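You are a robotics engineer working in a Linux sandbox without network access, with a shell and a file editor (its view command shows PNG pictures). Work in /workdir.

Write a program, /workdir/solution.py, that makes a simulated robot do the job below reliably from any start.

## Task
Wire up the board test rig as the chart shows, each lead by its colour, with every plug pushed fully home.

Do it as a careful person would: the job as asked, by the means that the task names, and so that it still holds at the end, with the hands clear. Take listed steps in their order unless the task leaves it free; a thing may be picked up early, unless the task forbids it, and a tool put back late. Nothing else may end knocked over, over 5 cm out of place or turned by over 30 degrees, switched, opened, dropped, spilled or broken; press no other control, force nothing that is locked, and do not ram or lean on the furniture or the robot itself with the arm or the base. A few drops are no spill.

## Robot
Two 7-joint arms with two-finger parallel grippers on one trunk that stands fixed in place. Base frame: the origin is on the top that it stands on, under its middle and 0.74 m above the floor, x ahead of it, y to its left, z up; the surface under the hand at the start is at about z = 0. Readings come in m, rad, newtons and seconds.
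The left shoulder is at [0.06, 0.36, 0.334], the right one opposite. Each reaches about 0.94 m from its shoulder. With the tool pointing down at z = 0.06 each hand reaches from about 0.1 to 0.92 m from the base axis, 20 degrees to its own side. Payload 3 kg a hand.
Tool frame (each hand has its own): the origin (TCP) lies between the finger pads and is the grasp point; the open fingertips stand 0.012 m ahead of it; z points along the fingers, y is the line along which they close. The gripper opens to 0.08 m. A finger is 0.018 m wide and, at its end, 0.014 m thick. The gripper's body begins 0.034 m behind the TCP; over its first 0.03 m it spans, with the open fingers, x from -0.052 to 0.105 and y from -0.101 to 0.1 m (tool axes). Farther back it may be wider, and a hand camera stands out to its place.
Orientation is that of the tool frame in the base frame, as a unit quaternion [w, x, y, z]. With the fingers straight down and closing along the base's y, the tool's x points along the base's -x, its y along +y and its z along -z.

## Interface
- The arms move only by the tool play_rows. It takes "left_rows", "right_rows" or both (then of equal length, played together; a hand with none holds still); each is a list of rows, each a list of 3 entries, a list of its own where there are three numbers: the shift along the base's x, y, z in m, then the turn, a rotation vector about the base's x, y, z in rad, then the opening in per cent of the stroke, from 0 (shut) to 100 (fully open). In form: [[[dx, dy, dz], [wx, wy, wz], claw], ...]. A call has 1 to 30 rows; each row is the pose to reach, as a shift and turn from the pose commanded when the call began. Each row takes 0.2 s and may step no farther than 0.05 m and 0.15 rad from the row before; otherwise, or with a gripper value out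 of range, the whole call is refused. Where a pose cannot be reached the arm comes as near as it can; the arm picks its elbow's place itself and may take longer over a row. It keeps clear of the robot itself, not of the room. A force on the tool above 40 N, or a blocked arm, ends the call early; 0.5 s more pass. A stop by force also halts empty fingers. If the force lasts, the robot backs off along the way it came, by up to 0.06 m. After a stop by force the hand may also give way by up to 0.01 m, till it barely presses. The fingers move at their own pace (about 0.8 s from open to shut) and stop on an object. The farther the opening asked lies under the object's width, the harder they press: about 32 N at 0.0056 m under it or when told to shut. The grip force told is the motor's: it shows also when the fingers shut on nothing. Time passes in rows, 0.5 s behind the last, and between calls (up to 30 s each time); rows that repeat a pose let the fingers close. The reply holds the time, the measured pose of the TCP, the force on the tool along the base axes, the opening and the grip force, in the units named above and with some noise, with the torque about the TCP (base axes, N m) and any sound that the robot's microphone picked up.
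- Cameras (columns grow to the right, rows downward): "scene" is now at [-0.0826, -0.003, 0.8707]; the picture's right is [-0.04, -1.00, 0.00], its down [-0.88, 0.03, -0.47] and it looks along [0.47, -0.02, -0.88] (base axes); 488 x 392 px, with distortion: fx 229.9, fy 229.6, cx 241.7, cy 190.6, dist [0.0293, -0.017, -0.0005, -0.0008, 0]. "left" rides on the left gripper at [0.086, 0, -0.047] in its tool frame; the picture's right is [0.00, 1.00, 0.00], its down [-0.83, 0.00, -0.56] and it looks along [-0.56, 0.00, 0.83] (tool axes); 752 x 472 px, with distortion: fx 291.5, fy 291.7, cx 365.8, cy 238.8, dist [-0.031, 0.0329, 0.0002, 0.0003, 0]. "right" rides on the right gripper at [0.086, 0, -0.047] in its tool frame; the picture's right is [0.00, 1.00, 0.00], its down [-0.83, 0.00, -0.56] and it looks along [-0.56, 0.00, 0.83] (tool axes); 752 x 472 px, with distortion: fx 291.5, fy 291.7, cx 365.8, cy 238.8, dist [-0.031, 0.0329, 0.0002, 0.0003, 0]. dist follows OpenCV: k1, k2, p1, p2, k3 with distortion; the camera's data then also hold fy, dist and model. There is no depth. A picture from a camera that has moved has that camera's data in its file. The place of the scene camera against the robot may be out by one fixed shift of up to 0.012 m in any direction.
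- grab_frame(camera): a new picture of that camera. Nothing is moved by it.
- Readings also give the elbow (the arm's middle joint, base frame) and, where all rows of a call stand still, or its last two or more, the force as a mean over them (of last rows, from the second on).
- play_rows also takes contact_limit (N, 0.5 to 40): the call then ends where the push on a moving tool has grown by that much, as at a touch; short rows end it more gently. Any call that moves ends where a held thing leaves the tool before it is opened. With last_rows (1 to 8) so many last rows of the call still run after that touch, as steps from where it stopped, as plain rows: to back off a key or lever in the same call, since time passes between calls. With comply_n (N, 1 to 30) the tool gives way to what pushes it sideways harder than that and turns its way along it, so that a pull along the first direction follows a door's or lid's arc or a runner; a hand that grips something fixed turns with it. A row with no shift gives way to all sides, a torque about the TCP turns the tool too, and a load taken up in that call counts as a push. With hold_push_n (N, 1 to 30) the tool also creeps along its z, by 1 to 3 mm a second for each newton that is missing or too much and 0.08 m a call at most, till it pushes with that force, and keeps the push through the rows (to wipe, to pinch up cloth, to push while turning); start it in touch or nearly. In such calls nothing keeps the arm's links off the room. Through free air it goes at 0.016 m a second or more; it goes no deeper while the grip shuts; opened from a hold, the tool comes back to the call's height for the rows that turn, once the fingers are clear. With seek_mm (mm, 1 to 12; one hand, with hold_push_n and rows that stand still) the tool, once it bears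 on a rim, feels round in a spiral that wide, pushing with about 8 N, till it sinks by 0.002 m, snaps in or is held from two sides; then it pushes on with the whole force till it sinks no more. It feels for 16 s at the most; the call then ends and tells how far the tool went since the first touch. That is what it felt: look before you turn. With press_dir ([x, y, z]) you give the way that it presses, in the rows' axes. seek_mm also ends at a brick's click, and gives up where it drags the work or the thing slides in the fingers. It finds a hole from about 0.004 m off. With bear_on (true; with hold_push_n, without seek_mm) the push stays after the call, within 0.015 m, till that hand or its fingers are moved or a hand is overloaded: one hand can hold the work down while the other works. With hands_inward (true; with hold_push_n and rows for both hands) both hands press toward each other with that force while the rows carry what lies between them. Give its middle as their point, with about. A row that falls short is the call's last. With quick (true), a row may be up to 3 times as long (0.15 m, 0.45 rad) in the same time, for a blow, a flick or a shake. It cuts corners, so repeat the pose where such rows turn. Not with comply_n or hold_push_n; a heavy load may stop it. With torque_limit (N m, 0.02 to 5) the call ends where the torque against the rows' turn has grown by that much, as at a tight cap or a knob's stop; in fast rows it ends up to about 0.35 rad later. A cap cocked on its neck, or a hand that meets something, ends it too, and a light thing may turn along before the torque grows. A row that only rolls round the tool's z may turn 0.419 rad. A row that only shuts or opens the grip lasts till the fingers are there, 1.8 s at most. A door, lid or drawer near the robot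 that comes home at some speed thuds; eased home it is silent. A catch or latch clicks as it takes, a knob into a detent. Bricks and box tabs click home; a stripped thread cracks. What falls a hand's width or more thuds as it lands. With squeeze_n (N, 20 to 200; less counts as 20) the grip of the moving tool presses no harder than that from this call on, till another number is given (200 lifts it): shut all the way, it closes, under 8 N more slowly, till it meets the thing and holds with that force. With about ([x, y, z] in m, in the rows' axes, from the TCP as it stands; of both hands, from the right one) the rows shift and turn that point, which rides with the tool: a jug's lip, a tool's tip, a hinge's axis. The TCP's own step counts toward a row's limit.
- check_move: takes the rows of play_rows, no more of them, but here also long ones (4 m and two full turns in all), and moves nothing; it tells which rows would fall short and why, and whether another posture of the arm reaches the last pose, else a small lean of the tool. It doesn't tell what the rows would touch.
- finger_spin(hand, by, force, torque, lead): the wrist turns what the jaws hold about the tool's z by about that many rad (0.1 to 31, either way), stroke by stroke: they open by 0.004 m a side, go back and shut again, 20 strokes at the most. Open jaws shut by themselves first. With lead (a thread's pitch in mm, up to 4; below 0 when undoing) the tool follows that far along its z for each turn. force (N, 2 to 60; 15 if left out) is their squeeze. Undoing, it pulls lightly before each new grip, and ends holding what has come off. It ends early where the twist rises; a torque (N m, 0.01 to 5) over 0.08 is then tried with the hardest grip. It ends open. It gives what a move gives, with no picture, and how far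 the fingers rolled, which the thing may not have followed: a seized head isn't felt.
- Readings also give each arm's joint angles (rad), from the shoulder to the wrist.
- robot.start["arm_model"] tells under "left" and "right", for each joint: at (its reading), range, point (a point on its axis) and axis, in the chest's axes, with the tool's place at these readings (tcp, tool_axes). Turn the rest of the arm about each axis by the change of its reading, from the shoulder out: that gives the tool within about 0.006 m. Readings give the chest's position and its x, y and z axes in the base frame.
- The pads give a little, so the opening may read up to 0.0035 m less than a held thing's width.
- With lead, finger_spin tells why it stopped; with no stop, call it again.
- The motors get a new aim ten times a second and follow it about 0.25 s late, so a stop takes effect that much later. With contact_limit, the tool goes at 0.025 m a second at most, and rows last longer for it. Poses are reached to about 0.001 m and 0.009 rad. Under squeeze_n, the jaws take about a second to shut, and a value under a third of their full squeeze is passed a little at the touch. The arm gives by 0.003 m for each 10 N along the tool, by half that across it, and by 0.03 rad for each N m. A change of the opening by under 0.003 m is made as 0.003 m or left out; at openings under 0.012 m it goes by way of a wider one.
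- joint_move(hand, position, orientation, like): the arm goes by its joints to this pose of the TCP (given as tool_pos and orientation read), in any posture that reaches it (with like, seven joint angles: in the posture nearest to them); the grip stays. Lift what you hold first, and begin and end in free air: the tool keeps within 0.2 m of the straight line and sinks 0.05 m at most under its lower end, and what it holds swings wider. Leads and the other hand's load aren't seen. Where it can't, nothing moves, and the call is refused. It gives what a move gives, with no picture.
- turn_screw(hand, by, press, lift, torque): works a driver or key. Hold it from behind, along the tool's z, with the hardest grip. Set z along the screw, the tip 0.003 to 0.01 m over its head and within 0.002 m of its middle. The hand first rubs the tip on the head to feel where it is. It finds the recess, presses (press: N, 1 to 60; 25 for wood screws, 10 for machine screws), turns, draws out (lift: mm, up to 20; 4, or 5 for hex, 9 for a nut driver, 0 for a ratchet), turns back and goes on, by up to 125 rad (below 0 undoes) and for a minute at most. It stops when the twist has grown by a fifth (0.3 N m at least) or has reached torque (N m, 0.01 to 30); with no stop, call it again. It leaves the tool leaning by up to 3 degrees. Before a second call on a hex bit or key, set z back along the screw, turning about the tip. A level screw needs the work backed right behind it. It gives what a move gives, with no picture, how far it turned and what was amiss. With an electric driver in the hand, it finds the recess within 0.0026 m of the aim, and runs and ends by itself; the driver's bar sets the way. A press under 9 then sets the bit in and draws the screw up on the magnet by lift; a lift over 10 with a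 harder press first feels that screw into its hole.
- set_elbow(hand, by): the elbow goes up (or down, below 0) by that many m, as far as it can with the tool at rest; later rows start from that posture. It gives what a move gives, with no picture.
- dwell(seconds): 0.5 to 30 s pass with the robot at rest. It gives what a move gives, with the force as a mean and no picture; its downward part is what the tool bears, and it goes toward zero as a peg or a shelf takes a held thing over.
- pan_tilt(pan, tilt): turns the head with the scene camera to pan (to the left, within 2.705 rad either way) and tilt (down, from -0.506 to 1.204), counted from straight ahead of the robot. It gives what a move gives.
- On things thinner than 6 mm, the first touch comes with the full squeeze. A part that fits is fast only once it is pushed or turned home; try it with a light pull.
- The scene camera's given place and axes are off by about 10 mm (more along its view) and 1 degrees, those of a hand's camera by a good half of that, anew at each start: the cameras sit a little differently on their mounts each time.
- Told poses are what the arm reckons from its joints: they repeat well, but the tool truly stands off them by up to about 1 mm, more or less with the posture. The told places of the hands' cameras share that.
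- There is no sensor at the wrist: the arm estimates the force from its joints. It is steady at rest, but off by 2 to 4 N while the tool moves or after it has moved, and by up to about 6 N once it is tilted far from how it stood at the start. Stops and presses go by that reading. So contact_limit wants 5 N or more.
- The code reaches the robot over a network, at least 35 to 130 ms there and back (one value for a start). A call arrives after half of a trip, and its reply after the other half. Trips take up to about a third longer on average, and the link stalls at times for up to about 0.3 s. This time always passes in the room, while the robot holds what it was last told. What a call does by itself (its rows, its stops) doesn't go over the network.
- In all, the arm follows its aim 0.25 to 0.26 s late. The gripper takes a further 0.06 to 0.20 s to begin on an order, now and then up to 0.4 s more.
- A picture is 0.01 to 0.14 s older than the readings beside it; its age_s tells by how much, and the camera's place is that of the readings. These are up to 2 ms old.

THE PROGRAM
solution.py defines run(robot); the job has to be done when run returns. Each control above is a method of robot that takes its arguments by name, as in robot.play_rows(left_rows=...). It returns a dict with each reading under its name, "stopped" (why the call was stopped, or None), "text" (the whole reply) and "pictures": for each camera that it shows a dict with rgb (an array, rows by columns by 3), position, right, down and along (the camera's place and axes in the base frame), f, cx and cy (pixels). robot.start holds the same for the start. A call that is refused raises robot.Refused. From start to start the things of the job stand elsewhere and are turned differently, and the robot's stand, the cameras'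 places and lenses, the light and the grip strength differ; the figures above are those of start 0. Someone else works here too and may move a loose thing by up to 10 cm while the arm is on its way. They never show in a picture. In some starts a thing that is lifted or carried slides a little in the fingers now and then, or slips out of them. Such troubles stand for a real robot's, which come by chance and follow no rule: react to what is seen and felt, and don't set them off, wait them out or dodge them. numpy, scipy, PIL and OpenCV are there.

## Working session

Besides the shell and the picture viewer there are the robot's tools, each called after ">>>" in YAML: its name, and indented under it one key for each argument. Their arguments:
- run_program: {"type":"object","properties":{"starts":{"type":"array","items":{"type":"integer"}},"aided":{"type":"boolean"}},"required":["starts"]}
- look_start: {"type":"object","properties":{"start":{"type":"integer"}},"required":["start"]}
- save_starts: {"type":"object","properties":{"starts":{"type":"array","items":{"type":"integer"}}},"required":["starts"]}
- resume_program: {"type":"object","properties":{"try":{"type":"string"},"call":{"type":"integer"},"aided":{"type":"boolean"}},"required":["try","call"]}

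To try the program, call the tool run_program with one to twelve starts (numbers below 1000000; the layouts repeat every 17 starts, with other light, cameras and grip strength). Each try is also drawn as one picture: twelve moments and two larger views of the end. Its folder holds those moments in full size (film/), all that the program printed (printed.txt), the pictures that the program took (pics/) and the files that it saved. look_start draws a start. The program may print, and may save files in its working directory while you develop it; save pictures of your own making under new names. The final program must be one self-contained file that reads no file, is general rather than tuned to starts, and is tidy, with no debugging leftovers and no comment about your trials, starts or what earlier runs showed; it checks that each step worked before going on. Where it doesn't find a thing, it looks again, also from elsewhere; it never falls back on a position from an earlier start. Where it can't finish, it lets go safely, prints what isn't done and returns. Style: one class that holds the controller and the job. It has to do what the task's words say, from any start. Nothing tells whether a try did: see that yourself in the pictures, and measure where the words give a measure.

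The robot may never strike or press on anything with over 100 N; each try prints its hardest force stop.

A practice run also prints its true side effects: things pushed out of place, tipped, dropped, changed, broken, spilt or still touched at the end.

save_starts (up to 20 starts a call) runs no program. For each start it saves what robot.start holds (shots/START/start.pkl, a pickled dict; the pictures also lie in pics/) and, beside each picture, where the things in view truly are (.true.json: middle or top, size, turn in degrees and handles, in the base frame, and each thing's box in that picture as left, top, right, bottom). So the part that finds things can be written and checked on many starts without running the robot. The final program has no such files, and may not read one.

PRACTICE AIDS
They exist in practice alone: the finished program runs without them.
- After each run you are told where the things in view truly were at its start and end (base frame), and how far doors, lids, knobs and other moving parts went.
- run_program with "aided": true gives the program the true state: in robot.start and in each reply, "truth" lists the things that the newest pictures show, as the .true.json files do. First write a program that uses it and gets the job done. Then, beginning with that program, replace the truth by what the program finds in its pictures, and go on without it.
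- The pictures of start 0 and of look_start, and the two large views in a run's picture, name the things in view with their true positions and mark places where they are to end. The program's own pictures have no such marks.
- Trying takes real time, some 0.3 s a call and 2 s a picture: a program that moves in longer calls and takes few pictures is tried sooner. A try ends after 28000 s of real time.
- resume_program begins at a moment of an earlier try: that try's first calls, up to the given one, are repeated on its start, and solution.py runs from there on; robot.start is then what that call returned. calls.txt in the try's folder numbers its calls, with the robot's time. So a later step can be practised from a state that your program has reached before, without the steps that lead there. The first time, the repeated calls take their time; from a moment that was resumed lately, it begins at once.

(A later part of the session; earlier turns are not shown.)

```bash
cd /workdir && cat solution.py | sed -n 1520,1980p
```

```text
    def lift(self, plug, grasp):
        """Draws a plug out from under the cables that cross it or that its pin could scoop up, and lifts it."""
        tip, way = plug.shape.pin + 0.008, 0.0
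        for points, rear in ((plug.hanging, -0.02 - 2 * grasp.behind), (plug.lying, -0.002)):
            x, y, _ = within(plug.pose, points).T
            crossing = x[(np.abs(y) < 0.009) & (x > rear) & (x < tip)]
            if len(crossing) > 10:
                way = max(way, min(tip + 0.004 - np.median(crossing), 0.045))
        if way:
            self.play(-way * grasp.ahead + [0, 0, 0.003], step=0.005, contact_limit=8)
        self.draw_back(grasp)
        self.rise(CARRY_HEIGHT)

    def lay_out(self, step):
        """Lifts a whole lead till it hangs free of all others, and lands its far plug on a clear spot."""
        colour = step.plug.colour
        self.travel(*step.lifting, onward=step.landing[:1], tolerance=0.025)
        self.linked = {pair for pair in self.linked if colour not in pair}
        self.travel(*step.landing, onward=[(step.far_spot + [0.02, 0, CARRY_HEIGHT], fingers_down(0, step.grasp.tilt))])
        self.loose[colour], step.spots = [laid_plug(step.far_spot)], step.near_spots

    def lay_down(self, step):
        """Lays the held plug on a clear place, trailing it so that it lies straight."""
        plug, grasp = step.plug, step.grasp
        _, pose = laying_pose(self.arm, step.spots, grasp)
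        trail = np.array([0 if grasp.on_body else min(grasp.behind, 0.04), 0, 0])
        self.travel((np.r_[(pose[0] + trail)[:2], CARRY_HEIGHT], pose[1]), onward=[pose])
        self.move(shifted(pose, trail + [0, 0, 0.04]))
        self.move(pose, step=0.005, contact_limit=7)
        self.loose[plug.colour] = [laid_plug(pose[0] * [1, 1, 0] + [grasp.behind, 0, 0]), *self.other_plugs(plug)]
        self.release()

    def other_plugs(self, plug):
        return [other for other in self.loose[plug.colour] if other is not plug]

    def release(self):
        """Opens the fingers and takes them up.

        A cable may cling to one of them. So they shut once more, and rise till a plugged lead would be taut.
        """
        self.held, cable = None, self.gap < THICKEST_CABLE
        self.set_fingers(max(self.gap + 0.009, 0.015))
        if cable:
            self.rise(CARRY_HEIGHT)
            self.set_fingers(0.0, LIGHT_GRIP)
            self.set_fingers(0.015)
        self.withdraw()
        if cable and self.plugged:
            self.ease()
            self.rise(TAUT_HEIGHT)

    def let_go(self):
        """After a step that failed: lays down whatever is held and takes the hand up out of the way.

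        Fingers that have shut on nothing are opened too, since a cable may hang above their pads.
        """
        if self.held and self.gap > EMPTY_GAP:
            try:
                self.draw_back(self.held.grasp)
                self.rise(CARRY_HEIGHT)
                self.lay_down(self.held)
            except RuntimeError as trouble:
                print(f"The plug is put down on the spot: {trouble}")
        if self.opening[self.hand] == 0 and self.gap > EMPTY_GAP:
            self.play([0, 0, min(0.018 - self.pose()[0][2], 0)], step=0.005, contact_limit=8)
        if self.opening[self.hand] == 0:
            self.release()
        self.held = None
        if np.linalg.norm(self.force) > 12 and self.pose()[0][2] > 0.07:
            self.shed_cable(0.006, 2)
        self.withdraw()

    def carry_out(self, step):
        """Takes a plug, and plugs it in if the step names a socket; else lays it down in a better place."""
        plug, grasp = step.plug, step.grasp
        self.take(step)
        self.held, hold = step, hold_on(self.pose(), plug, grasp, creep(plug, grasp))
        self.lift(plug, grasp)
        if step.lifting:
            self.lay_out(step)
        if not step.name:
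            return self.lay_down(step)
        self.check_hold(plug.shape)
        socket = self.aim(plug, step.name, hold)
        self.doubtful.add(step.name)
        rest = self.enter(plug.shape, socket, hold)
        self.level(plug.shape, socket, hold, rest)
        self.push_home(plug.shape, socket, hold, rest)
        self.leave_socket(plug, step.name)

    def leave_socket(self, plug, name):
        self.plugged[name], self.held = plug.colour, None
        self.doubtful.discard(name)
        self.loose[plug.colour] = self.other_plugs(plug)
        self.set_fingers(2 * plug.shape.half_width + 0.009)
        self.play(self.rig[1] @ [-0.012, 0, 0.03], step=0.012)
        self.withdraw()

    def aim(self, plug, name, hold):
        """Carries the plug to its socket and looks past it; gives the socket's pose as the camera sees it."""
        socket = socket_point(self.rig, name), self.rig[1]
        side = np.sign(within(socket, self.pose()[0])[1]) or 1.0

        def tool_at(back, aside, up):
            return compose(socket, compose((np.array([-plug.shape.pin - back, aside, up]), np.eye(3)), invert(hold)))

        self.travel((tool_at(0.03, 0.018 * side, 0.045)[0], self.rig[1] @ fingers_down(0, 0.25)),
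                    onward=[tool_at(0.012, 0, 0.028), tool_at(-plug.shape.pin, 0, 0)])
        for aside in (0.018, -0.018, 0.0):
            self.move(tool_at(0.012, aside * side, 0.028), hold=1)
            self.check_hold(plug.shape)
            offset = socket_offset(self.look(), self.rig, name, self.plugged)
            if offset is not None:
                return shifted(socket, offset)
        return socket

    def tip(self, shape, socket, hold):
        """Where the tip of the held plug's pin is in a socket's frame."""
        return within(socket, place(compose(self.pose(), hold), [shape.pin, 0, 0]))

    def enter(self, shape, socket, hold):
        """Feeds the pin into the socket gently; feels for the hole, also higher and lower, if it meets the rim."""
        axis, self.heard["snap"] = socket[1][:, 0], 0
        start = compose(shifted(socket, -(shape.pin + 0.005) * axis), invert(hold))
        self.move(shifted(start, [0, 0, 0.024] - 0.004 * axis))
        for up in (0.0, 0.004, -0.004):
            if self.move(shifted(start, [0, 0, up] - 0.002 * axis), step=0.005, contact_limit=12):
                raise RuntimeError("the plug bumps into something before the socket")
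            self.move(shifted(start, [0, 0, up]), hold=2)
            self.check_hold(shape)
            rest, enough = self.force, shape.entered + 0.001 * bool(up)
            self.play((enough + 0.008) * axis, step=0.0012, hold=2, contact_limit=12)
            if self.tip(shape, socket, hold)[0] > enough:
                return rest
            self.play(-0.003 * axis, hold=1)
            self.play(hold=3, hold_push_n=12, seek_mm=4, press_dir=axis.tolist())
            if "sank" in str(self.state["stopped"]):
                enough = 0.002 + 0.0015 * bool(up)
            if self.heard["snap"] or self.tip(shape, socket, hold)[0] > enough:
                return rest
            self.play(-0.011 * axis, step=0.004, hold=1)
        raise RuntimeError("the pin does not enter the socket")

    def level(self, shape, socket, hold, rest):
        """A pin that found its hole only with the hand held higher points downward: the hand leans to level it."""
        higher = self.tip(shape, socket, hold)[2]
        if higher < 0.0017 or self.heard["snap"]:
            return
        self.play((self.force - rest) * GIVE / 2, step=0.004, hold=1, contact_limit=40)
        position, rotation = self.pose()
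        for angle in np.arange(min(higher / (shape.pin + 0.003), 0.22), 0.05, -0.04):
            lean = turn(-angle * socket[1][:, 1])
            goal = socket[0] + lean @ (position - socket[0]), lean @ rotation
            if place(goal, HAND_POINTS)[:, 2].min() > 0.008:
                self.move(goal, step=0.002, hold=1, contact_limit=15)
                return

    def shove(self, axis, rest, ahead, lift=0):
        """Pushes the held plug ahead and gives way to the side forces on it, but for a wanted lift."""
        load = self.force - rest
        self.play(ahead * axis + (load - (load @ axis) * axis - [0, 0, lift]) * GIVE, step=0.0012, hold=2,
                  contact_limit=40)

    def relax(self, rest):
        """Takes most of the load off the held plug, unless a stop by force has just done so."""
        if not self.state["stopped"]:
            self.play(0.85 * (self.force - rest) * GIVE, step=0.004, hold=2, contact_limit=40)

    def push_home(self, shape, socket, hold, rest, enough=np.inf):
        """Pushes till the plug snaps in or is deep enough, and seats it. One that jams is worked up and down."""
        axis, level = socket[1][:, 0], self.pose()[0][2]
        for lift in (0, 12, -12):
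            for _ in range(7):
                load, depth = np.linalg.norm(self.force - rest), self.tip(shape, socket, hold)[0]
                if self.heard["snap"] or depth > enough:
                    return self.seat(shape, axis, rest)
                self.check_hold(shape)
                if load > 32 or depth > shape.pin + 0.004 or (level - self.pose()[0][2]) * np.sign(lift) > 0.006:
                    break
                self.shove(axis, rest, min(max(shape.pin - depth + 0.001, 0.0015), (35 - load) * GIVE), lift)
            self.relax(rest)
            if depth > shape.pin + 0.004:
                break
        if not self.heard["snap"]:
            raise RuntimeError("the plug does not snap home")
        self.seat(shape, axis, rest)

    def seat(self, shape, axis, rest):
        """The snap comes a little before the end stop, so the plug is pushed on with a much greater force.

        That goes on till it withstands the push or the fingers slide along it. A plug that went in stiffly
        is cocked, and is first gripped anew.
        """
        start, push = self.pose()[0], (rest - self.force) @ axis
        if push > 22:
            self.relax(rest)
            self.set_fingers(2 * shape.half_width + 0.004)
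            self.set_fingers(0.0)
        for _ in range(6):
            missing = np.clip(push + 11, 26, 33) - (rest - self.force) @ axis
            if missing < 2.5 or (self.pose()[0] - start) @ axis > 0.0035:
                break
            self.shove(axis, rest, missing * GIVE)
        self.relax(rest)

    # ------------------------------------------------------------ choosing the next step

    def spots(self, plug, bench, wanted):
        """The places where a plug may be laid near the rig's y = wanted."""
        ends = [SOCKETS[name] for name in self.wiring[plug.colour] if name in self.plugged]
        ends += [rig_y(self.rig, other) for other in self.other_plugs(plug)]
        return clear_spots(self.rig, bench, plug.colour, wanted, ends[0] if ends else wanted + 0.1)

    def plan_step(self, hand, plug, bench, spots, name=None, extra=0.0):
        """A hand's step that takes a plug for a socket, or else to lay it on one of some spots, with its cost."""
        scene = self.arms[hand], self.rigs[hand], self.plugged, self.missed, plug
        cost, grasp = plugging_grasp(*scene, name) if name else fetching_grasp(*scene)
        if grasp and not name:
            cost += laying_pose(self.arms[hand], spots, grasp)[0]
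        return SimpleNamespace(cost=cost + extra - 2 * plug.clarity + (hand != self.hand), hand=hand, plug=plug,
                               grasp=grasp, name=name, bench=bench, spots=spots, lifting=None)

    def perform(self, steps):
        """Carries out the cheapest of some steps and tells whether it worked."""
        step = min(steps, key=lambda step: step.cost)
        if step.cost == np.inf:
            raise LookupError("a plug lies where no hand can take it")
        self.use(step.hand)
        return self.attempt(self.carry_out, step)

    def plug_one(self, colour):
        """Puts in one plug of a lead. If no grasp is fit for that, a plug is only laid in a better way."""
        for name in self.doubtful.intersection(self.wiring[colour]):
            return self.reseat(colour, name)
        bench = self.locate(colour)
        plugs = bench.plugs[colour]
        spots = {id(plug): self.spots(plug, bench, rig_y(self.rig, plug)) for plug in plugs}
        steps = [self.plan_step(hand, plug, bench, spots[id(plug)], name, extra)
                 for hand in HANDS for extra, plug, name in pair_up(self.rig, plugs, self.free_sockets(colour))]
        if all(step.cost == np.inf for step in steps):
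            steps = [self.plan_step(hand, plug, bench, spots[id(plug)]) for hand in HANDS for plug in plugs]
        self.perform(steps)

    def shift_lead(self, colour, slot):
        """Moves a lead to a slot nearby, plug by plug, the leading one first."""
        way = np.sign(slot - np.mean([rig_y(self.rig, plug) for plug in self.loose[colour]]))
        overview = self.look_down(place(self.rig, [-0.16, slot - 0.05 * way, 0]), 0.24)
        for side in (way, -way):
            def rank(plug):
                return -side * plug.middle[1]

            bench = self.locate(colour, rank)
            plug = min(bench.plugs[colour], key=rank)
            spots = self.spots(plug, overview, slot + side * LEAD_WIDTH / 2)
            in_place = np.linalg.norm((plug.middle - spots[0][1])[:2]) < 0.02
            if not (in_place or self.perform([self.plan_step(hand, plug, bench, spots) for hand in HANDS])):
                return

    def lift_lead(self, colour, slot):
        """Lifts a lead out from among the others and lays it in a slot, the held plug on the hand's inward side.

        A lead is lifted only by a plug's body. If the fingers have no room there, that plug is first laid better.
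        """
        overview = self.look_down(place(self.rig, [-0.16, slot, 0]), 0.24)
        bench, steps = self.locate(colour), []
        for hand, plug in itertools.product(HANDS, bench.plugs[colour]):
            spots = self.landing_spots(hand, overview, colour, slot)
            step = self.plan_step(hand, plug, bench, spots)
            step.spots = self.spots(plug, bench, rig_y(self.rig, plug))
            liftable = step.grasp and step.grasp.on_body
            step.cost += self.plan_lifting(step, plug.cable[:20][-1][0], overview, spots) if liftable else 8
            steps.append(step)
        self.perform(steps)

    def landing_spots(self, hand, overview, colour, slot):
        """The places for the far plug of a lead that a hand lands in a slot."""
        aside = inward(self.arms[hand]) * LEAD_WIDTH / 2
        return clear_spots(self.rigs[hand], overview, colour, slot - aside, slot + 4 * aside, (0.0, 2 * aside))

    def plan_lifting(self, step, bend, overview, spots):
        """Adds to a step the way to lift its lead over its bend and to land it on one of some spots; gives the cost."""
        arm, rig = self.arms[step.hand], self.rigs[step.hand]
        lifting, step.lifting = lifting_path(arm, bend, step.grasp)
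        step.grasp.onward = [shifted(step.grasp.tool, [0, 0, 0.08]), step.lifting[0]]
        landing, step.far_spot, step.landing = landing_path(arm, rig, spots, step.grasp)
        far_y = within(rig, step.far_spot)[1]
        step.near_spots = clear_spots(rig, overview, step.plug.colour, far_y + inward(arm) * LEAD_WIDTH, far_y)
        return lifting + landing

    # ------------------------------------------------------------ checking the sockets

    def plug_in(self, colour, name):
        """Looks at a socket from above; gives the plug of this colour that sticks in it, or None."""
        for aside in (0.0, 0.03, -0.03):
            bench = self.look_down(place(self.rig, [0, SOCKETS[name] + aside, 0]), 0.15, nearest=-0.03)
            plug = plug_at_socket(bench, (socket_point(self.rig, name), self.rig[1]), colour)
            if plug and (plug.out < OUT_LIMIT or aside):
                return plug
        return None

    def take_seated(self, plug, name):
        """Shuts the fingers on a plug that sticks in a socket, and gives the socket's pose."""
        socket = socket_point(self.rig, name), self.rig[1]
        grasp = socket_grasp(self.rig, plug, socket)
        self.travel((np.r_[grasp.tool[0][:2], CLEAR_HEIGHT], grasp.tool[1]), onward=[grasp.tool])
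        self.opening[self.hand] = grasp.opening
        self.move(shifted(grasp.tool, [0, 0, 0.03]), hold=2)
        if self.move(grasp.tool, step=0.003, contact_limit=7):
            raise RuntimeError("something lies under the hand")
        self.set_fingers(0.0)
        if self.gap < EMPTY_GAP:
            self.doubtful.discard(name)
        self.check_hold(plug.shape)
        self.held = SimpleNamespace(hand=self.hand, plug=plug, grasp=grasp,
                                    spots=self.spots(plug, plug.bench, SOCKETS[name]))
        return socket

    def reseat(self, colour, name):
        """Sees to a socket in which a plug may stick only in part: that plug is pushed home or else drawn out."""
        plug = self.plug_in(colour, name)
        if plug is None:
            return self.doubtful.discard(name)
        socket, self.heard["snap"] = self.take_seated(plug, name), 0
        try:
            self.push_home(plug.shape, socket, compose(invert(self.pose()), plug.pose), self.force,
                           enough=plug.shape.pin - OUT_LIMIT)
        except RuntimeError:
            self.pull_out(plug, name)
            raise
        self.leave_socket(plug, name)

    def pull_out(self, plug, name):
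        """Draws a held plug out of its socket, in short steps so that the fingers cannot slide onto its cable."""
        start, pops = self.pose()[0], self.heard["pop"]
        self.plugged.pop(name, None)
        self.doubtful.add(name)
        for _ in range(9):
            self.play(-0.004 * self.rig[1][:, 0], step=0.0012, hold=1, contact_limit=40)
            self.check_hold(plug.shape)
            if np.linalg.norm(self.pose()[0] - start) > plug.shape.pin:
                self.heard["pop"] = pops
                return self.doubtful.discard(name)
        raise RuntimeError("the plug does not come out")

    def start_over(self, colour):
        """Retrieves a plug that cannot be had: the lead is unplugged, lifted by that end and laid out anew."""
        name = next(name for name in self.wiring[colour] if name in self.plugged)
        slot = np.clip(self.middle(colour) + self.rig[0][1], -0.2, 0.2) - self.rig[0][1]
        overview = self.look_down(place(self.rig, [-0.16, slot, 0]), 0.24)
        plug = self.plug_in(colour, name)
        if plug is None:
            del self.plugged[name]
            return
        socket, step = self.take_seated(plug, name), self.held
        self.plan_lifting(step, place(socket, [-0.17, 0, 0]), overview,
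                          self.landing_spots(self.hand, overview, colour, slot))
        self.pull_out(plug, name)
        self.draw_back(step.grasp)
        self.rise(CARRY_HEIGHT)
        self.lay_out(step)
        self.lay_down(step)

    def inspect(self):
        """Looks at every plug that was put in, and strikes off those that are missing or stand out.

        The first time, a suspicion is enough. If a pop was heard that these do not explain, unclear plugs count too.
        """
        plugs = {name: self.plug_in(self.plugged[name], name)
                 for name in sorted(self.plugged, key=lambda name: inward(self.arm) * SOCKETS[name])}
        faulty = [name for name, plug in plugs.items()
                  if plug is None or plug.out > (OUT_LIMIT if name in self.suspected else OUT_LIMIT / 2)]
        if self.heard["pop"] > len(faulty):
            faulty += [name for name, plug in plugs.items() if name not in faulty and plug.clarity < 0.8]
        self.plugged = {name: colour for name, colour in self.plugged.items() if name not in faulty}
        self.doubtful.update(faulty)
        self.suspected.update(faulty)
        self.heard["pop"] = 0
        if faulty:
            raise RuntimeError(f"the plug does not seem to be home in {', '.join(faulty)}")

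    # ------------------------------------------------------------ the job

    def attempt(self, action, *arguments):
        """Does something and tells whether it worked; if not, says why and frees the hand."""
        try:
            action(*arguments)
            return True
        except (RuntimeError, self.robot.Refused) as trouble:
            print(f"Trouble: {trouble}")
        for _ in range(2):
            with contextlib.suppress(RuntimeError, self.robot.Refused):
                self.let_go()
                break
        return False

    def connect(self, colour):
        attempts, self.missed = 0, []
        while self.free_sockets(colour):
            if attempts == 10:
                raise LookupError("its plug cannot be brought home")
            count = len(self.plugged)
            self.attempt(self.plug_one, colour)
            attempts = 0 if len(self.plugged) > count else attempts + 1

    def choose_action(self, colours):
        """A lead to go on with, and what to do with it. One that is half in or out of sight comes first."""
        for colour in colours:
            if len(self.free_sockets(colour)) == 1 or self.doubtful.intersection(self.wiring[colour]):
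                return colour, self.connect
        if len(colours) > 1:
            self.attempt(self.survey)
        for colour in colours:
            if not self.loose[colour]:
                return colour, self.locate
        colour, slot, lifted = next_action(self.rig, self.wiring, {colour: self.loose[colour] for colour in colours},
                                           self.linked, [colour for colour in colours if self.moves[colour] < 3])
        if slot is None:
            return colour, self.connect
        self.moves[colour], self.missed = self.moves[colour] + 1, []
        return colour, functools.partial(self.lift_lead if lifted else self.shift_lead, slot=slot)

    def wire_up(self):
        """Sorts and connects the leads, till all have had their turn or a plug is heard to pop out."""
        waiting, restarted = set(), set()
        for _ in range(30):
            colours = [colour for colour in self.wiring if self.free_sockets(colour) and colour not in waiting]
            if not colours or self.heard["pop"]:
                return
            colour, action = self.choose_action(colours)
            try:
                self.attempt(action, colour)
            except LookupError as trouble:
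                print(f"Trouble with the {colour} lead: {trouble}")
                self.doubtful.update(self.free_sockets(colour))
                if len(self.free_sockets(colour)) == 1 and colour not in restarted:
                    restarted.add(colour)
                    self.attempt(self.start_over, colour)
                else:
                    waiting.add(colour)

    def run(self):
        for self.hand in HANDS:
            self.attempt(self.unfold)
        if any(self.attempt(self.find_rig) for _ in range(3)):
            for _ in range(5):
                self.wire_up()
                if self.attempt(self.inspect) and not any(map(self.free_sockets, self.wiring)):
                    break
        self.attempt(self.park)
        if not self.wiring:
            print("Not done: no lead is connected, as the chart could not be read.")
        for colour in self.wiring:
            for name in self.free_sockets(colour):
                print(f"Not done: the {colour} lead is not in the socket {name}.")


def run(robot):
    RigWirer(robot).run()
```

>>> run_program:
  starts: [304,305,306,307,308,309,310,311,312,313,314,315]

```text
start 304: the program ran to its end; ended at 1372 s after 697 calls; force stops 0; side effects: none; picture: runs/059_start304/film.png
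truly, at the start (base frame, m): black rig lead middle [0.288, 0.26, 0.003]; black test plug middle [0.408, 0.268, 0.006], turned -96.0 degrees; black test plug middle [0.403, 0.226, 0.006], turned -96.0 degrees; red rig lead middle [0.188, 0.113, 0.003]; red test plug middle [0.309, 0.143, 0.006], turned -87.0 degrees; red test plug middle [0.304, 0.094, 0.006], turned -85.0 degrees; green rig lead middle [0.316, 0.106, 0.003]; green test plug middle [0.424, 0.158, 0.006], turned -74.0 degrees; green test plug middle [0.435, 0.118, 0.006], turned -75.0 degrees; yellow rig lead middle [0.255, -0.071, 0.003]; yellow test plug middle [0.364, -0.021, 0.006], turned -76.0 degrees; yellow test plug middle [0.375, -0.061, 0.006], turned -76.0 degrees; white rig lead middle [0.327, -0.109, 0.003]; white test plug middle [0.441, -0.142, 0.005], turned -116.0 degrees; white test plug middle [0.421, -0.179, 0.005], turned -116.0 degrees; blue rig lead middle [0.266, -0.331, 0.003]
truly, at the end (base frame, m): black rig lead middle [0.384, 0.128, 0.027]; black test plug middle [0.458, 0.239, 0.04], turned -90.0 degrees; black test plug middle [0.458, 0.018, 0.04], turned -2.0 degrees; red rig lead middle [0.346, 0.242, 0.016]; red test plug middle [0.458, 0.311, 0.04], turned -90.0 degrees; red test plug middle [0.457, 0.183, 0.04], turned -90.0 degrees; green rig lead middle [0.361, -0.119, 0.024]; green test plug middle [0.458, -0.054, 0.04], turned -90.0 degrees; green test plug middle [0.458, -0.185, 0.04], turned -90.0 degrees; yellow rig lead middle [0.396, 0.031, 0.017]; yellow test plug middle [0.458, 0.054, 0.04], turned -90.0 degrees; yellow test plug middle [0.458, 0.111, 0.04], turned 90.0 degrees; white rig lead middle [0.35, -0.167, 0.017]; white test plug middle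 [0.455, -0.09, 0.04], turned -90.0 degrees; white test plug middle [0.455, -0.257, 0.04], turned -90.0 degrees; blue rig lead middle [0.358, -0.08, 0.028]
Trouble: something lies under the hand

start 305: the program ran to its end; ended at 1276 s after 683 calls; force stops 0; side effects: none; picture: runs/059_start305/film.png
truly, at the start (base frame, m): black rig lead middle [0.24, 0.087, 0.003]; black test plug middle [0.322, 0.173, 0.006], turned -54.0 degrees; black test plug middle [0.347, 0.14, 0.006], turned -54.0 degrees; red rig lead middle [0.268, -0.001, 0.003]; red test plug middle [0.361, 0.076, 0.006], turned -61.0 degrees; red test plug middle [0.382, 0.039, 0.006], turned -61.0 degrees; green rig lead middle [0.257, -0.081, 0.003]; green test plug middle [0.354, -0.011, 0.006], turned -64.0 degrees; green test plug middle [0.372, -0.049, 0.006], turned -64.0 degrees; yellow rig lead middle [0.321, -0.162, 0.003]; yellow test plug middle [0.431, -0.114, 0.006], turned -76.0 degrees; yellow test plug middle [0.441, -0.155, 0.006], turned -76.0 degrees; white rig lead middle [0.263, -0.238, 0.002]; white test plug middle [0.38, -0.247, 0.005], turned -104.0 degrees; white test plug middle [0.369, -0.287, 0.005], turned -104.0 degrees; blue rig lead middle [0.321, -0.333, 0.003]
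truly, at the end (base frame, m): black rig lead middle [0.385, 0.028, 0.028]; black test plug middle [0.458, 0.139, 0.04], turned -90.0 degrees; black test plug middle [0.458, -0.082, 0.04], turned -93.0 degrees; red rig lead middle [0.354, 0.145, 0.021]; red test plug middle [0.458, 0.083, 0.04], turned -90.0 degrees; red test plug middle [0.458, 0.211, 0.04], turned -90.0 degrees; green rig lead middle [0.363, -0.226, 0.025]; green test plug middle [0.458, -0.154, 0.04], turned -90.0 degrees; green test plug middle [0.458, -0.285, 0.04], turned -90.0 degrees; yellow rig lead middle [0.35, -0.033, 0.017]; yellow test plug middle [0.458, -0.046, 0.04], turned -90.0 degrees; yellow test plug middle [0.458, 0.011, 0.04], turned -90.0 degrees; white rig lead middle [0.35, -0.277, 0.018]; white test plug middle [0.455, -0.19, 0.04], turned -90.0 degrees; white test plug middle [0.455, -0.356, 0.04], turned -92.0 degrees; blue rig lead middle [0.357, -0.183, 0.027]

start 306: the program ran to its end; ended at 1273 s after 644 calls; force stops 0; side effects: none; picture: runs/059_start306/film.png
truly, at the start (base frame, m): black rig lead middle [0.313, 0.361, 0.003]; black test plug middle [0.429, 0.333, 0.006], turned -114.0 degrees; black test plug middle [0.412, 0.295, 0.006], turned -114.0 degrees; red rig lead middle [0.297, 0.137, 0.003]; red test plug middle [0.388, 0.215, 0.006], turned -59.0 degrees; red test plug middle [0.409, 0.179, 0.006], turned -59.0 degrees; green rig lead middle [0.249, -0.031, 0.003]; green test plug middle [0.336, 0.053, 0.006], turned -58.0 degrees; green test plug middle [0.356, 0.018, 0.006], turned -55.0 degrees; yellow rig lead middle [0.249, -0.067, 0.003]; yellow test plug middle [0.37, -0.033, 0.006], turned -76.0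 degrees; yellow test plug middle [0.363, -0.068, 0.006], turned -82.0 degrees; white rig lead middle [0.317, -0.169, 0.002]; white test plug middle [0.423, -0.118, 0.005], turned -75.0 degrees; white test plug middle [0.434, -0.158, 0.005], turned -75.0 degrees; blue rig lead middle [0.246, -0.308, 0.003]
truly, at the end (base frame, m): black rig lead middle [0.387, 0.127, 0.029]; black test plug middle [0.458, 0.239, 0.04], turned -89.0 degrees; black test plug middle [0.458, 0.018, 0.04], turned -99.0 degrees; red rig lead middle [0.345, 0.246, 0.02]; red test plug middle [0.458, 0.311, 0.04], turned -90.0 degrees; red test plug middle [0.458, 0.183, 0.04], turned -90.0 degrees; green rig lead middle [0.361, -0.129, 0.021]; green test plug middle [0.458, -0.185, 0.04], turned -114.0 degrees; green test plug middle [0.458, -0.054, 0.04], turned -93.0 degrees; yellow rig lead middle [0.344, 0.067, 0.02]; yellow test plug middle [0.458, 0.111, 0.04], turned -90.0 degrees; yellow test plug middle [0.458, 0.054, 0.04], turned -90.0 degrees; white rig lead middle [0.35, -0.169, 0.018]; white test plug middle [0.455, -0.09, 0.04], turned -90.0 degrees; white test plug middle [0.455, -0.257, 0.04], turned -90.0 degrees; blue rig lead middle [0.362, -0.074, 0.026]

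start 307: the program ran to its end; ended at 1263 s after 648 calls; force stops 0; side effects: none; picture: runs/059_start307/film.png
truly, at the start (base frame, m): black rig lead middle [0.225, 0.242, 0.003]; black test plug middle [0.332, 0.295, 0.006], turned -74.0 degrees; black test plug middle [0.344, 0.255, 0.006], turned -74.0 degrees; red rig lead middle [0.21, 0.069, 0.003]; red test plug middle [0.326, 0.1, 0.006], turned -85.0 degrees; red test plug middle [0.33, 0.058, 0.006], turned -85.0 degrees; green rig lead middle [0.316, 0.014, 0.003]; green test plug middle [0.421, 0.07, 0.006], turned -72.0 degrees; green test plug middle [0.434, 0.03, 0.006], turned -72.0 degrees; yellow rig lead middle [0.314, -0.111, 0.005]; yellow test plug middle [0.41, -0.041, 0.006], turned -65.0 degrees; yellow test plug middle [0.431, -0.076, 0.006], turned -65.0 degrees; white rig lead middle [0.318, -0.13, 0.003]; white test plug middle [0.44, -0.128, 0.005], turned -102.0 degrees; white test plug middle [0.424, -0.169, 0.005], turned -90.0 degrees; blue rig lead middle [0.234, -0.248, 0.003]
truly, at the end (base frame, m): black rig lead middle [0.359, 0.133, 0.028]; black test plug middle [0.458, 0.239, 0.04], turned 90.0 degrees; red rig lead middle [0.354, 0.246, 0.02]; red test plug middle [0.458, 0.183, 0.04], turned -90.0 degrees; red test plug middle [0.458, 0.311, 0.04], turned -90.0 degrees; green rig lead middle [0.361, -0.125, 0.025]; green test plug middle [0.458, -0.054, 0.04], turned -90.0 degrees; green test plug middle [0.458, -0.185, 0.04], turned -90.0 degrees; yellow rig lead middle [0.346, 0.093, 0.02]; yellow test plug middle [0.458, 0.111, 0.04], turned -90.0 degrees; yellow test plug middle [0.458, 0.054, 0.04], turned -94.0 degrees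; white rig lead middle [0.349, -0.18, 0.02]; white test plug middle [0.455, -0.09, 0.04], turned -89.0 degrees; white test plug middle [0.455, -0.257, 0.04], turned -90.0 degrees; blue rig lead middle [0.362, -0.07, 0.031]

start 308: the program ran to its end; ended at 1204 s after 626 calls; force stops 0; side effects: none; picture: runs/059_start308/film.png
truly, at the start (base frame, m): black rig lead middle [0.189, 0.102, 0.003]; black test plug middle [0.308, 0.117, 0.006], turned -93.0 degrees; black test plug middle [0.306, 0.075, 0.006], turned -93.0 degrees; red rig lead middle [0.291, 0.093, 0.004]; red test plug middle [0.399, 0.142, 0.006], turned -76.0 degrees; red test plug middle [0.41, 0.101, 0.006], turned -76.0 degrees; green rig lead middle [0.31, -0.023, 0.003]; green test plug middle [0.405, 0.05, 0.006], turned -63.0 degrees; green test plug middle [0.425, 0.012, 0.006], turned -63.0 degrees; yellow rig lead middle [0.282, -0.11, 0.003]; yellow test plug middle [0.402, -0.108, 0.006], turned -99.0 degrees; yellow test plug middle [0.396, -0.15, 0.006], turned -99.0 degrees; white rig lead middle [0.285, -0.209, 0.002]; white test plug middle [0.402, -0.218, 0.005], turned -105.0 degrees; white test plug middle [0.392, -0.259, 0.005], turned -105.0 degrees; blue rig lead middle [0.294, -0.385, 0.003]
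truly, at the end (base frame, m): black rig lead middle [0.377, 0.078, 0.025]; black test plug middle [0.458, -0.032, 0.04], turned -90.0 degrees; black test plug middle [0.458, 0.189, 0.04], turned -90.0 degrees; red rig lead middle [0.36, 0.195, 0.021]; red test plug middle [0.458, 0.133, 0.04], turned -90.0 degrees; red test plug middle [0.458, 0.261, 0.04], turned -90.0 degrees; green rig lead middle [0.365, -0.164, 0.023]; green test plug middle [0.458, -0.104, 0.04], turned -90.0 degrees; green test plug middle [0.458, -0.235, 0.04], turned -90.0 degrees; yellow rig lead middle [0.349, 0.037, 0.017]; yellow test plug middle [0.458, 0.004, 0.04], turned -90.0 degrees; yellow test plug middle [0.458, 0.061, 0.04], turned -90.0 degrees; white rig lead middle [0.354, -0.215, 0.015]; white test plug middle [0.455, -0.14, 0.04], turned -90.0 degrees; white test plug middle [0.455, -0.307, 0.04], turned -90.0 degrees; blue rig lead middle [0.355, -0.131, 0.031]
Trouble: something lies under the hand

start 309: the program ran to its end; ended at 1384 s after 709 calls; force stops 0; side effects: none; picture: runs/059_start309/film.png
truly, at the start (base frame, m): black rig lead middle [0.291, 0.241, 0.003]; black test plug middle [0.393, 0.304, 0.006], turned -69.0 degrees; black test plug middle [0.408, 0.265, 0.006], turned -69.0 degrees; red rig lead middle [0.233, 0.141, 0.003]; red test plug middle [0.349, 0.173, 0.006], turned -85.0 degrees; red test plug middle [0.352, 0.131, 0.006], turned -85.0 degrees; green rig lead middle [0.263, 0.017, 0.003]; green test plug middle [0.36, 0.084, 0.006], turned -69.0 degrees; green test plug middle [0.382, 0.047, 0.007], turned -62.0 degrees; yellow rig lead middle [0.321, -0.014, 0.003]; yellow test plug middle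 [0.438, -0.044, 0.006], turned -113.0 degrees; yellow test plug middle [0.42, -0.081, 0.006], turned -111.0 degrees; white rig lead middle [0.232, -0.077, 0.002]; white test plug middle [0.344, -0.108, 0.005], turned -111.0 degrees; white test plug middle [0.328, -0.146, 0.005], turned -118.0 degrees; blue rig lead middle [0.328, -0.327, 0.003]
truly, at the end (base frame, m): black rig lead middle [0.384, 0.128, 0.028]; black test plug middle [0.458, 0.239, 0.04], turned -90.0 degrees; black test plug middle [0.458, 0.018, 0.04], turned -104.0 degrees; red rig lead middle [0.354, 0.245, 0.021]; red test plug middle [0.458, 0.183, 0.04], turned -90.0 degrees; red test plug middle [0.458, 0.311, 0.04], turned -90.0 degrees; green rig lead middle [0.356, -0.119, 0.02]; green test plug middle [0.458, -0.185, 0.04], turned -90.0 degrees; green test plug middle [0.458, -0.054, 0.04], turned -90.0 degrees; yellow rig lead middle [0.348, 0.078, 0.018]; yellow test plug middle [0.458, 0.111, 0.04], turned -89.0 degrees; white rig lead middle [0.349, -0.172, 0.019]; white test plug middle [0.455, -0.09, 0.04], turned -90.0 degrees; white test plug middle [0.455, -0.257, 0.04], turned -91.0 degrees; blue rig lead middle [0.362, -0.074, 0.026]; blue test plug middle [0.458, -0.149, 0.04], turned -90.0 degrees

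start 310: the program ran to its end; ended at 1557 s after 783 calls; force stops 1, the hardest at 40 N; side effects: none; picture: runs/059_start310/film.png
truly, at the start (base frame, m): black rig lead middle [0.249, 0.271, 0.003]; black test plug middle [0.357, 0.323, 0.006], turned -74.0 degrees; black test plug middle [0.368, 0.283, 0.006], turned -74.0 degrees; red rig lead middle [0.161, 0.125, 0.003]; red test plug middle [0.277, 0.158, 0.006], turned -84.0 degrees; red test plug middle [0.281, 0.116, 0.006], turned -84.0 degrees; green rig lead middle [0.245, 0.064, 0.003]; green test plug middle [0.357, 0.105, 0.006], turned -80.0 degrees; green test plug middle [0.364, 0.063, 0.006], turned -80.0 degrees; yellow rig lead middle [0.255, -0.012, 0.002]; yellow test plug middle [0.37, -0.006, 0.006], turned -87.0 degrees; yellow test plug middle [0.372, -0.048, 0.006], turned -87.0 degrees; white rig lead middle [0.18, -0.08, 0.002]; white test plug middle [0.293, -0.049, 0.005], turned -85.0 degrees; white test plug middle [0.297, -0.091, 0.005], turned -85.0 degrees; blue rig lead middle [0.286, -0.261, 0.003]
truly, at the end (base frame, m): black rig lead middle [0.308, 0.183, 0.028]; black test plug middle [0.408, 0.068, 0.04], turned -90.0 degrees; black test plug middle [0.408, 0.289, 0.04], turned -169.0 degrees; red rig lead middle [0.304, 0.296, 0.02]; red test plug middle [0.408, 0.233, 0.04], turned -90.0 degrees; red test plug middle [0.408, 0.361, 0.04], turned -90.0 degrees; green rig lead middle [0.307, -0.068, 0.019]; green test plug middle [0.408, -0.135, 0.04], turned -90.0 degrees; green test plug middle [0.408, -0.004, 0.04], turned -90.0 degrees; yellow rig lead middle [0.302, 0.144, 0.018]; yellow test plug middle [0.408, 0.104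, 0.04], turned -90.0 degrees; yellow test plug middle [0.408, 0.161, 0.04], turned -90.0 degrees; white rig lead middle [0.299, -0.116, 0.019]; white test plug middle [0.405, -0.04, 0.04], turned -90.0 degrees; white test plug middle [0.405, -0.207, 0.04], turned -90.0 degrees; blue rig lead middle [0.309, -0.042, 0.027]

start 311: the program ran to its end; ended at 1188 s after 632 calls; force stops 0; side effects: none; picture: runs/059_start311/film.png
truly, at the start (base frame, m): black rig lead middle [0.28, 0.311, 0.003]; black test plug middle [0.395, 0.278, 0.006], turned -116.0 degrees; black test plug middle [0.377, 0.24, 0.006], turned -116.0 degrees; red rig lead middle [0.218, 0.153, 0.003]; red test plug middle [0.335, 0.183, 0.006], turned -86.0 degrees; red test plug middle [0.338, 0.141, 0.006], turned -86.0 degrees; green rig lead middle [0.305, 0.099, 0.002]; green test plug middle [0.414, 0.155, 0.006], turned -82.0 degrees; green test plug middle [0.42, 0.113, 0.006], turned -82.0 degrees; yellow rig lead middle [0.317, -0.01, 0.003]; yellow test plug middle [0.412, 0.064, 0.006], turned -62.0 degrees; yellow test plug middle [0.431, 0.027, 0.006], turned -62.0 degrees; white rig lead middle [0.309, -0.129, 0.002]; white test plug middle [0.427, -0.134, 0.005], turned -102.0 degrees; white test plug middle [0.418, -0.175, 0.005], turned -102.0 degrees; blue rig lead middle [0.264, -0.314, 0.003]
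truly, at the end (base frame, m): black rig lead middle [0.384, 0.127, 0.03]; black test plug middle [0.458, 0.239, 0.04], turned -90.0 degrees; red rig lead middle [0.354, 0.244, 0.021]; red test plug middle [0.458, 0.183, 0.04], turned -90.0 degrees; red test plug middle [0.458, 0.311, 0.04], turned -90.0 degrees; green rig lead middle [0.36, -0.116, 0.021]; yellow rig lead middle [0.342, 0.085, 0.02]; yellow test plug middle [0.458, 0.111, 0.04], turned -90.0 degrees; white rig lead middle [0.35, -0.175, 0.023]; blue rig lead middle [0.364, -0.098, 0.028]
Trouble: something lies under the hand

start 312: the program ran to its end; ended at 1363 s after 673 calls; force stops 0; side effects: none; picture: runs/059_start312/film.png
truly, at the start (base frame, m): black rig lead middle [0.25, 0.238, 0.003]; black test plug middle [0.346, 0.309, 0.006], turned -62.0 degrees; black test plug middle [0.364, 0.272, 0.006], turned -68.0 degrees; red rig lead middle [0.24, 0.177, 0.004]; red test plug middle [0.36, 0.179, 0.006], turned -98.0 degrees; red test plug middle [0.354, 0.138, 0.006], turned -99.0 degrees; green rig lead middle [0.26, 0.057, 0.003]; green test plug middle [0.372, 0.097, 0.006], turned -80.0 degrees; green test plug middle [0.379, 0.055, 0.006], turned -80.0 degrees; yellow rig lead middle [0.281, -0.091, 0.004]; yellow test plug middle [0.393, -0.044, 0.006], turned -81.0 degrees; yellow test plug middle [0.401, -0.085, 0.006], turned -77.0 degrees; white rig lead middle [0.27, -0.099, 0.004]; white test plug middle [0.379, -0.144, 0.005], turned -126.0 degrees; white test plug middle [0.355, -0.179, 0.005], turned -119.0 degrees; blue rig lead middle [0.312, -0.27, 0.003]
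truly, at the end (base frame, m): black rig lead middle [0.371, 0.128, 0.027]; black test plug middle [0.458, 0.018, 0.04], turned -90.0 degrees; black test plug middle [0.458, 0.239, 0.04], turned -90.0 degrees; red rig lead middle [0.355, 0.247, 0.02]; red test plug middle [0.458, 0.183, 0.04], turned -90.0 degrees; red test plug middle [0.458, 0.311, 0.04], turned -90.0 degrees; green rig lead middle [0.363, -0.13, 0.024]; green test plug middle [0.458, -0.185, 0.04], turned -90.0 degrees; yellow rig lead middle [0.347, 0.086, 0.022]; yellow test plug middle [0.458, 0.111, 0.04], turned 86.0 degrees; yellow test plug middle [0.458, 0.054, 0.04], turned 90.0 degrees; white rig lead middle [0.363, -0.172, 0.02]; white test plug middle [0.455, -0.257, 0.04], turned -90.0 degrees; white test plug middle [0.455, -0.09, 0.04], turned -90.0 degrees; blue rig lead middle [0.36, -0.086, 0.026]; blue test plug middle [0.458, -0.018, 0.04], turned -90.0 degrees

start 313: the program ran to its end; ended at 1473 s after 757 calls; force stops 0; side effects: none; picture: runs/059_start313/film.png
truly, at the start (base frame, m): black rig lead middle [0.26, 0.248, 0.003]; black test plug middle [0.362, 0.311, 0.006], turned -68.0 degrees; black test plug middle [0.377, 0.272, 0.006], turned -68.0 degrees; red rig lead middle [0.325, 0.109, 0.003]; red test plug middle [0.429, 0.164, 0.006], turned -74.0 degrees; red test plug middle [0.445, 0.129, 0.006], turned -76.0 degrees; green rig lead middle [0.236, 0.075, 0.003]; green test plug middle [0.353, 0.052, 0.006], turned -112.0 degrees; green test plug middle [0.34, 0.013, 0.006], turned -110.0 degrees; yellow rig lead middle [0.281, -0.106, 0.003]; yellow test plug middle [0.38, -0.037, 0.006], turned -63.0 degrees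; yellow test plug middle [0.396, -0.076, 0.006], turned -70.0 degrees; white rig lead middle [0.25, -0.171, 0.003]; white test plug middle [0.355, -0.141, 0.005], turned -85.0 degrees; white test plug middle [0.374, -0.175, 0.005], turned -85.0 degrees; blue rig lead middle [0.294, -0.288, 0.003]
truly, at the end (base frame, m): black rig lead middle [0.386, 0.129, 0.03]; black test plug middle [0.458, 0.239, 0.04], turned -90.0 degrees; black test plug middle [0.458, 0.018, 0.04], turned -169.0 degrees; red rig lead middle [0.345, 0.256, 0.025]; red test plug middle [0.458, 0.183, 0.04], turned 90.0 degrees; red test plug middle [0.458, 0.311, 0.04], turned 90.0 degrees; green rig lead middle [0.369, -0.095, 0.023]; green test plug middle [0.458, -0.185, 0.04], turned -90.0 degrees; yellow rig lead middle [0.377, 0.027, 0.022]; yellow test plug middle [0.458, 0.111, 0.04], turned -90.0 degrees; yellow test plug middle [0.458, 0.054, 0.04], turned -90.0 degrees; white rig lead middle [0.35, -0.167, 0.023]; white test plug middle [0.455, -0.09, 0.04], turned -90.0 degrees; white test plug middle [0.455, -0.256, 0.04], turned -92.0 degrees; blue rig lead middle [0.363, -0.074, 0.028]; blue test plug middle [0.458, -0.018, 0.04], turned -90.0 degrees
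Trouble: something lies under the hand

start 314: the program ran to its end; ended at 1120 s after 594 calls; force stops 0; side effects: none; picture: runs/059_start314/film.png
truly, at the start (base frame, m): black rig lead middle [0.278, 0.129, 0.003]; black test plug middle [0.387, 0.179, 0.006], turned -75.0 degrees; red rig lead middle [0.224, -0.027, 0.003]; red test plug middle [0.312, 0.055, 0.006], turned -57.0 degrees; red test plug middle [0.335, 0.019, 0.006], turned -57.0 degrees; green rig lead middle [0.303, -0.063, 0.003]; green test plug middle [0.418, -0.028, 0.006], turned -83.0 degrees; green test plug middle [0.423, -0.07, 0.006], turned -83.0 degrees; yellow rig lead middle [0.237, -0.124, 0.003]; yellow test plug middle [0.352, -0.09, 0.006], turned -84.0 degrees; yellow test plug middle [0.357, -0.132, 0.006], turned -84.0 degrees; white rig lead middle [0.274, -0.265, 0.002]; white test plug middle [0.391, -0.273, 0.005], turned -104.0 degrees; white test plug middle [0.381, -0.314, 0.005], turned -104.0 degrees; blue rig lead middle [0.35, -0.423, 0.003]; blue test plug middle [0.47, -0.416, 0.006], turned -97.0 degrees
truly, at the end (base frame, m): black rig lead middle [0.384, 0.028, 0.029]; black test plug middle [0.458, 0.139, 0.04], turned -89.0 degrees; red rig lead middle [0.354, 0.147, 0.021]; red test plug middle [0.458, 0.083, 0.04], turned -90.0 degrees; red test plug middle [0.458, 0.211, 0.04], turned -90.0 degrees; green rig lead middle [0.357, -0.219, 0.021]; yellow rig lead middle [0.346, -0.019, 0.02]; yellow test plug middle [0.458, 0.011, 0.04], turned -90.0 degrees; white rig lead middle [0.35, -0.269, 0.018]; white test plug middle [0.455, -0.19, 0.04], turned -89.0 degrees; white test plug middle [0.455, -0.357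, 0.04], turned -90.0 degrees; blue rig lead middle [0.363, -0.171, 0.026]

start 315: the program ran to its end; ended at 1355 s after 697 calls; force stops 0; side effects: none; picture: runs/059_start315/film.png
truly, at the start (base frame, m): black rig lead middle [0.303, 0.312, 0.005]; black test plug middle [0.404, 0.378, 0.006], turned -72.0 degrees; black test plug middle [0.421, 0.334, 0.006], turned -65.0 degrees; red rig lead middle [0.326, 0.29, 0.003]; red test plug middle [0.444, 0.262, 0.006], turned -113.0 degrees; red test plug middle [0.426, 0.224, 0.006], turned -111.0 degrees; green rig lead middle [0.24, 0.143, 0.003]; green test plug middle [0.352, 0.186, 0.006], turned -79.0 degrees; green test plug middle [0.36, 0.144, 0.006], turned -79.0 degrees; yellow rig lead middle [0.243, 0.013, 0.004]; yellow test plug middle [0.34, 0.086, 0.006], turned -61.0 degrees; yellow test plug middle [0.346, 0.064, 0.006], turned -55.0 degrees; white rig lead middle [0.261, -0.019, 0.003]; white test plug middle [0.38, -0.008, 0.005], turned -95.0 degrees; white test plug middle [0.371, -0.049, 0.005], turned -91.0 degrees; blue rig lead middle [0.309, -0.126, 0.003]
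truly, at the end (base frame, m): black rig lead middle [0.401, 0.229, 0.032]; black test plug middle [0.458, 0.339, 0.04], turned 91.0 degrees; red rig lead middle [0.379, 0.306, 0.022]; red test plug middle [0.458, 0.283, 0.04], turned -90.0 degrees; red test plug middle [0.458, 0.411, 0.04], turned -90.0 degrees; green rig lead middle [0.356, -0.019, 0.021]; yellow rig lead middle [0.349, 0.181, 0.015]; yellow test plug middle [0.458, 0.211, 0.04], turned -89.0 degrees; white rig lead middle [0.348, -0.074, 0.019]; white test plug middle [0.455, 0.009, 0.04], turned -88.0 degrees; white test plug middle [0.455, -0.157, 0.04], turned -90.0 degrees; blue rig lead middle [0.357, 0.021, 0.027]
```

```bash
cd /workdir && cp solution.py dev/final_059.py && cat dev/endpics.py && ls runs/059_start304 runs/059_start304/film && for s in $(seq 304 315); do echo "$s: $(cat runs/059_start$s/printed.txt | tr '\n' '|')"; grep -c -i "snap" runs/059_start$s/calls.txt; grep -i -c "thud\|pop" runs/059_start$s/calls.txt; done
```

```text
import sys,glob,json,cv2,numpy as np
rows=[]
for r in sys.argv[1:]:
    P=sorted(glob.glob(f'/workdir/runs/{r}/pics/*.png'),key=lambda p:int(p.split('/')[-1].split('_')[0]))
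    P=[p for p in P if 'scene' not in p and 'mark' not in p][-14:]
    ys=[json.load(open(p[:-4]+'.json'))['position'][1] for p in P]
    o=np.argsort(ys); top=max(ys[-12:]); pick=[P[int(np.argmin([abs(y-t) for y in ys]))] for t in (top-0.46,top-0.30,top-0.12)]
    ims=[]
    for p in pick:
        im=cv2.imread(p)[110:370,120:630]; im=np.clip(im*(125/np.median(im)),0,255).astype(np.uint8); ims.append(im)
    row=np.hstack(ims); cv2.putText(row,r,(5,20),0,.7,(255,0,255),2); rows.append(row)
cv2.imwrite('/tmp/m.png',np.vstack(rows))
runs/059_start304:
calls.txt
film
film.png
pics
printed.txt
solution.py

runs/059_start304/film:
00_0s.png
01_48s.png
02_86s.png
03_140s.png
04_219s.png
05_313s.png
06_493s.png
07_643s.png
08_794s.png
09_980s.png
10_1145s.png
11_1372s.png
304: Trouble: something lies under the hand|
0
0
305: 
0
0
306: 
0
0
307: 
0
0
308: Trouble: something lies under the hand|
0
0
309: 
0
0
310: 
0
0
311: Trouble: something lies under the hand|
0
0
312: 
0
0
313: Trouble: something lies under the hand|
0
0
314: 
0
0
315: 
0
0
```

```bash
cd /workdir && python3 dev/endpics.py 059_start304 059_start305 059_start306 059_start307 && cp /tmp/m.png /tmp/m1.png && python3 dev/endpics.py 059_start308 059_start309 059_start310 059_start311 && cp /tmp/m.png /tmp/m2.png && python3 dev/endpics.py 059_start312 059_start313 059_start314 059_start315 && cp /tmp/m.png /tmp/m3.png; head -5 runs/059_start304/calls.txt; ls runs/059_start304/pics | tail
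```

```text
1 3.0 s play_rows
2 5.4 s joint_move
3 9.7 s joint_move
4 13.1 s play_rows
5 15.5 s joint_move
744_right.json
744_right.png
746_right.json
746_right.png
748_right.json
748_right.png
755_left.json
755_left.png
757_left.json
757_left.png
```

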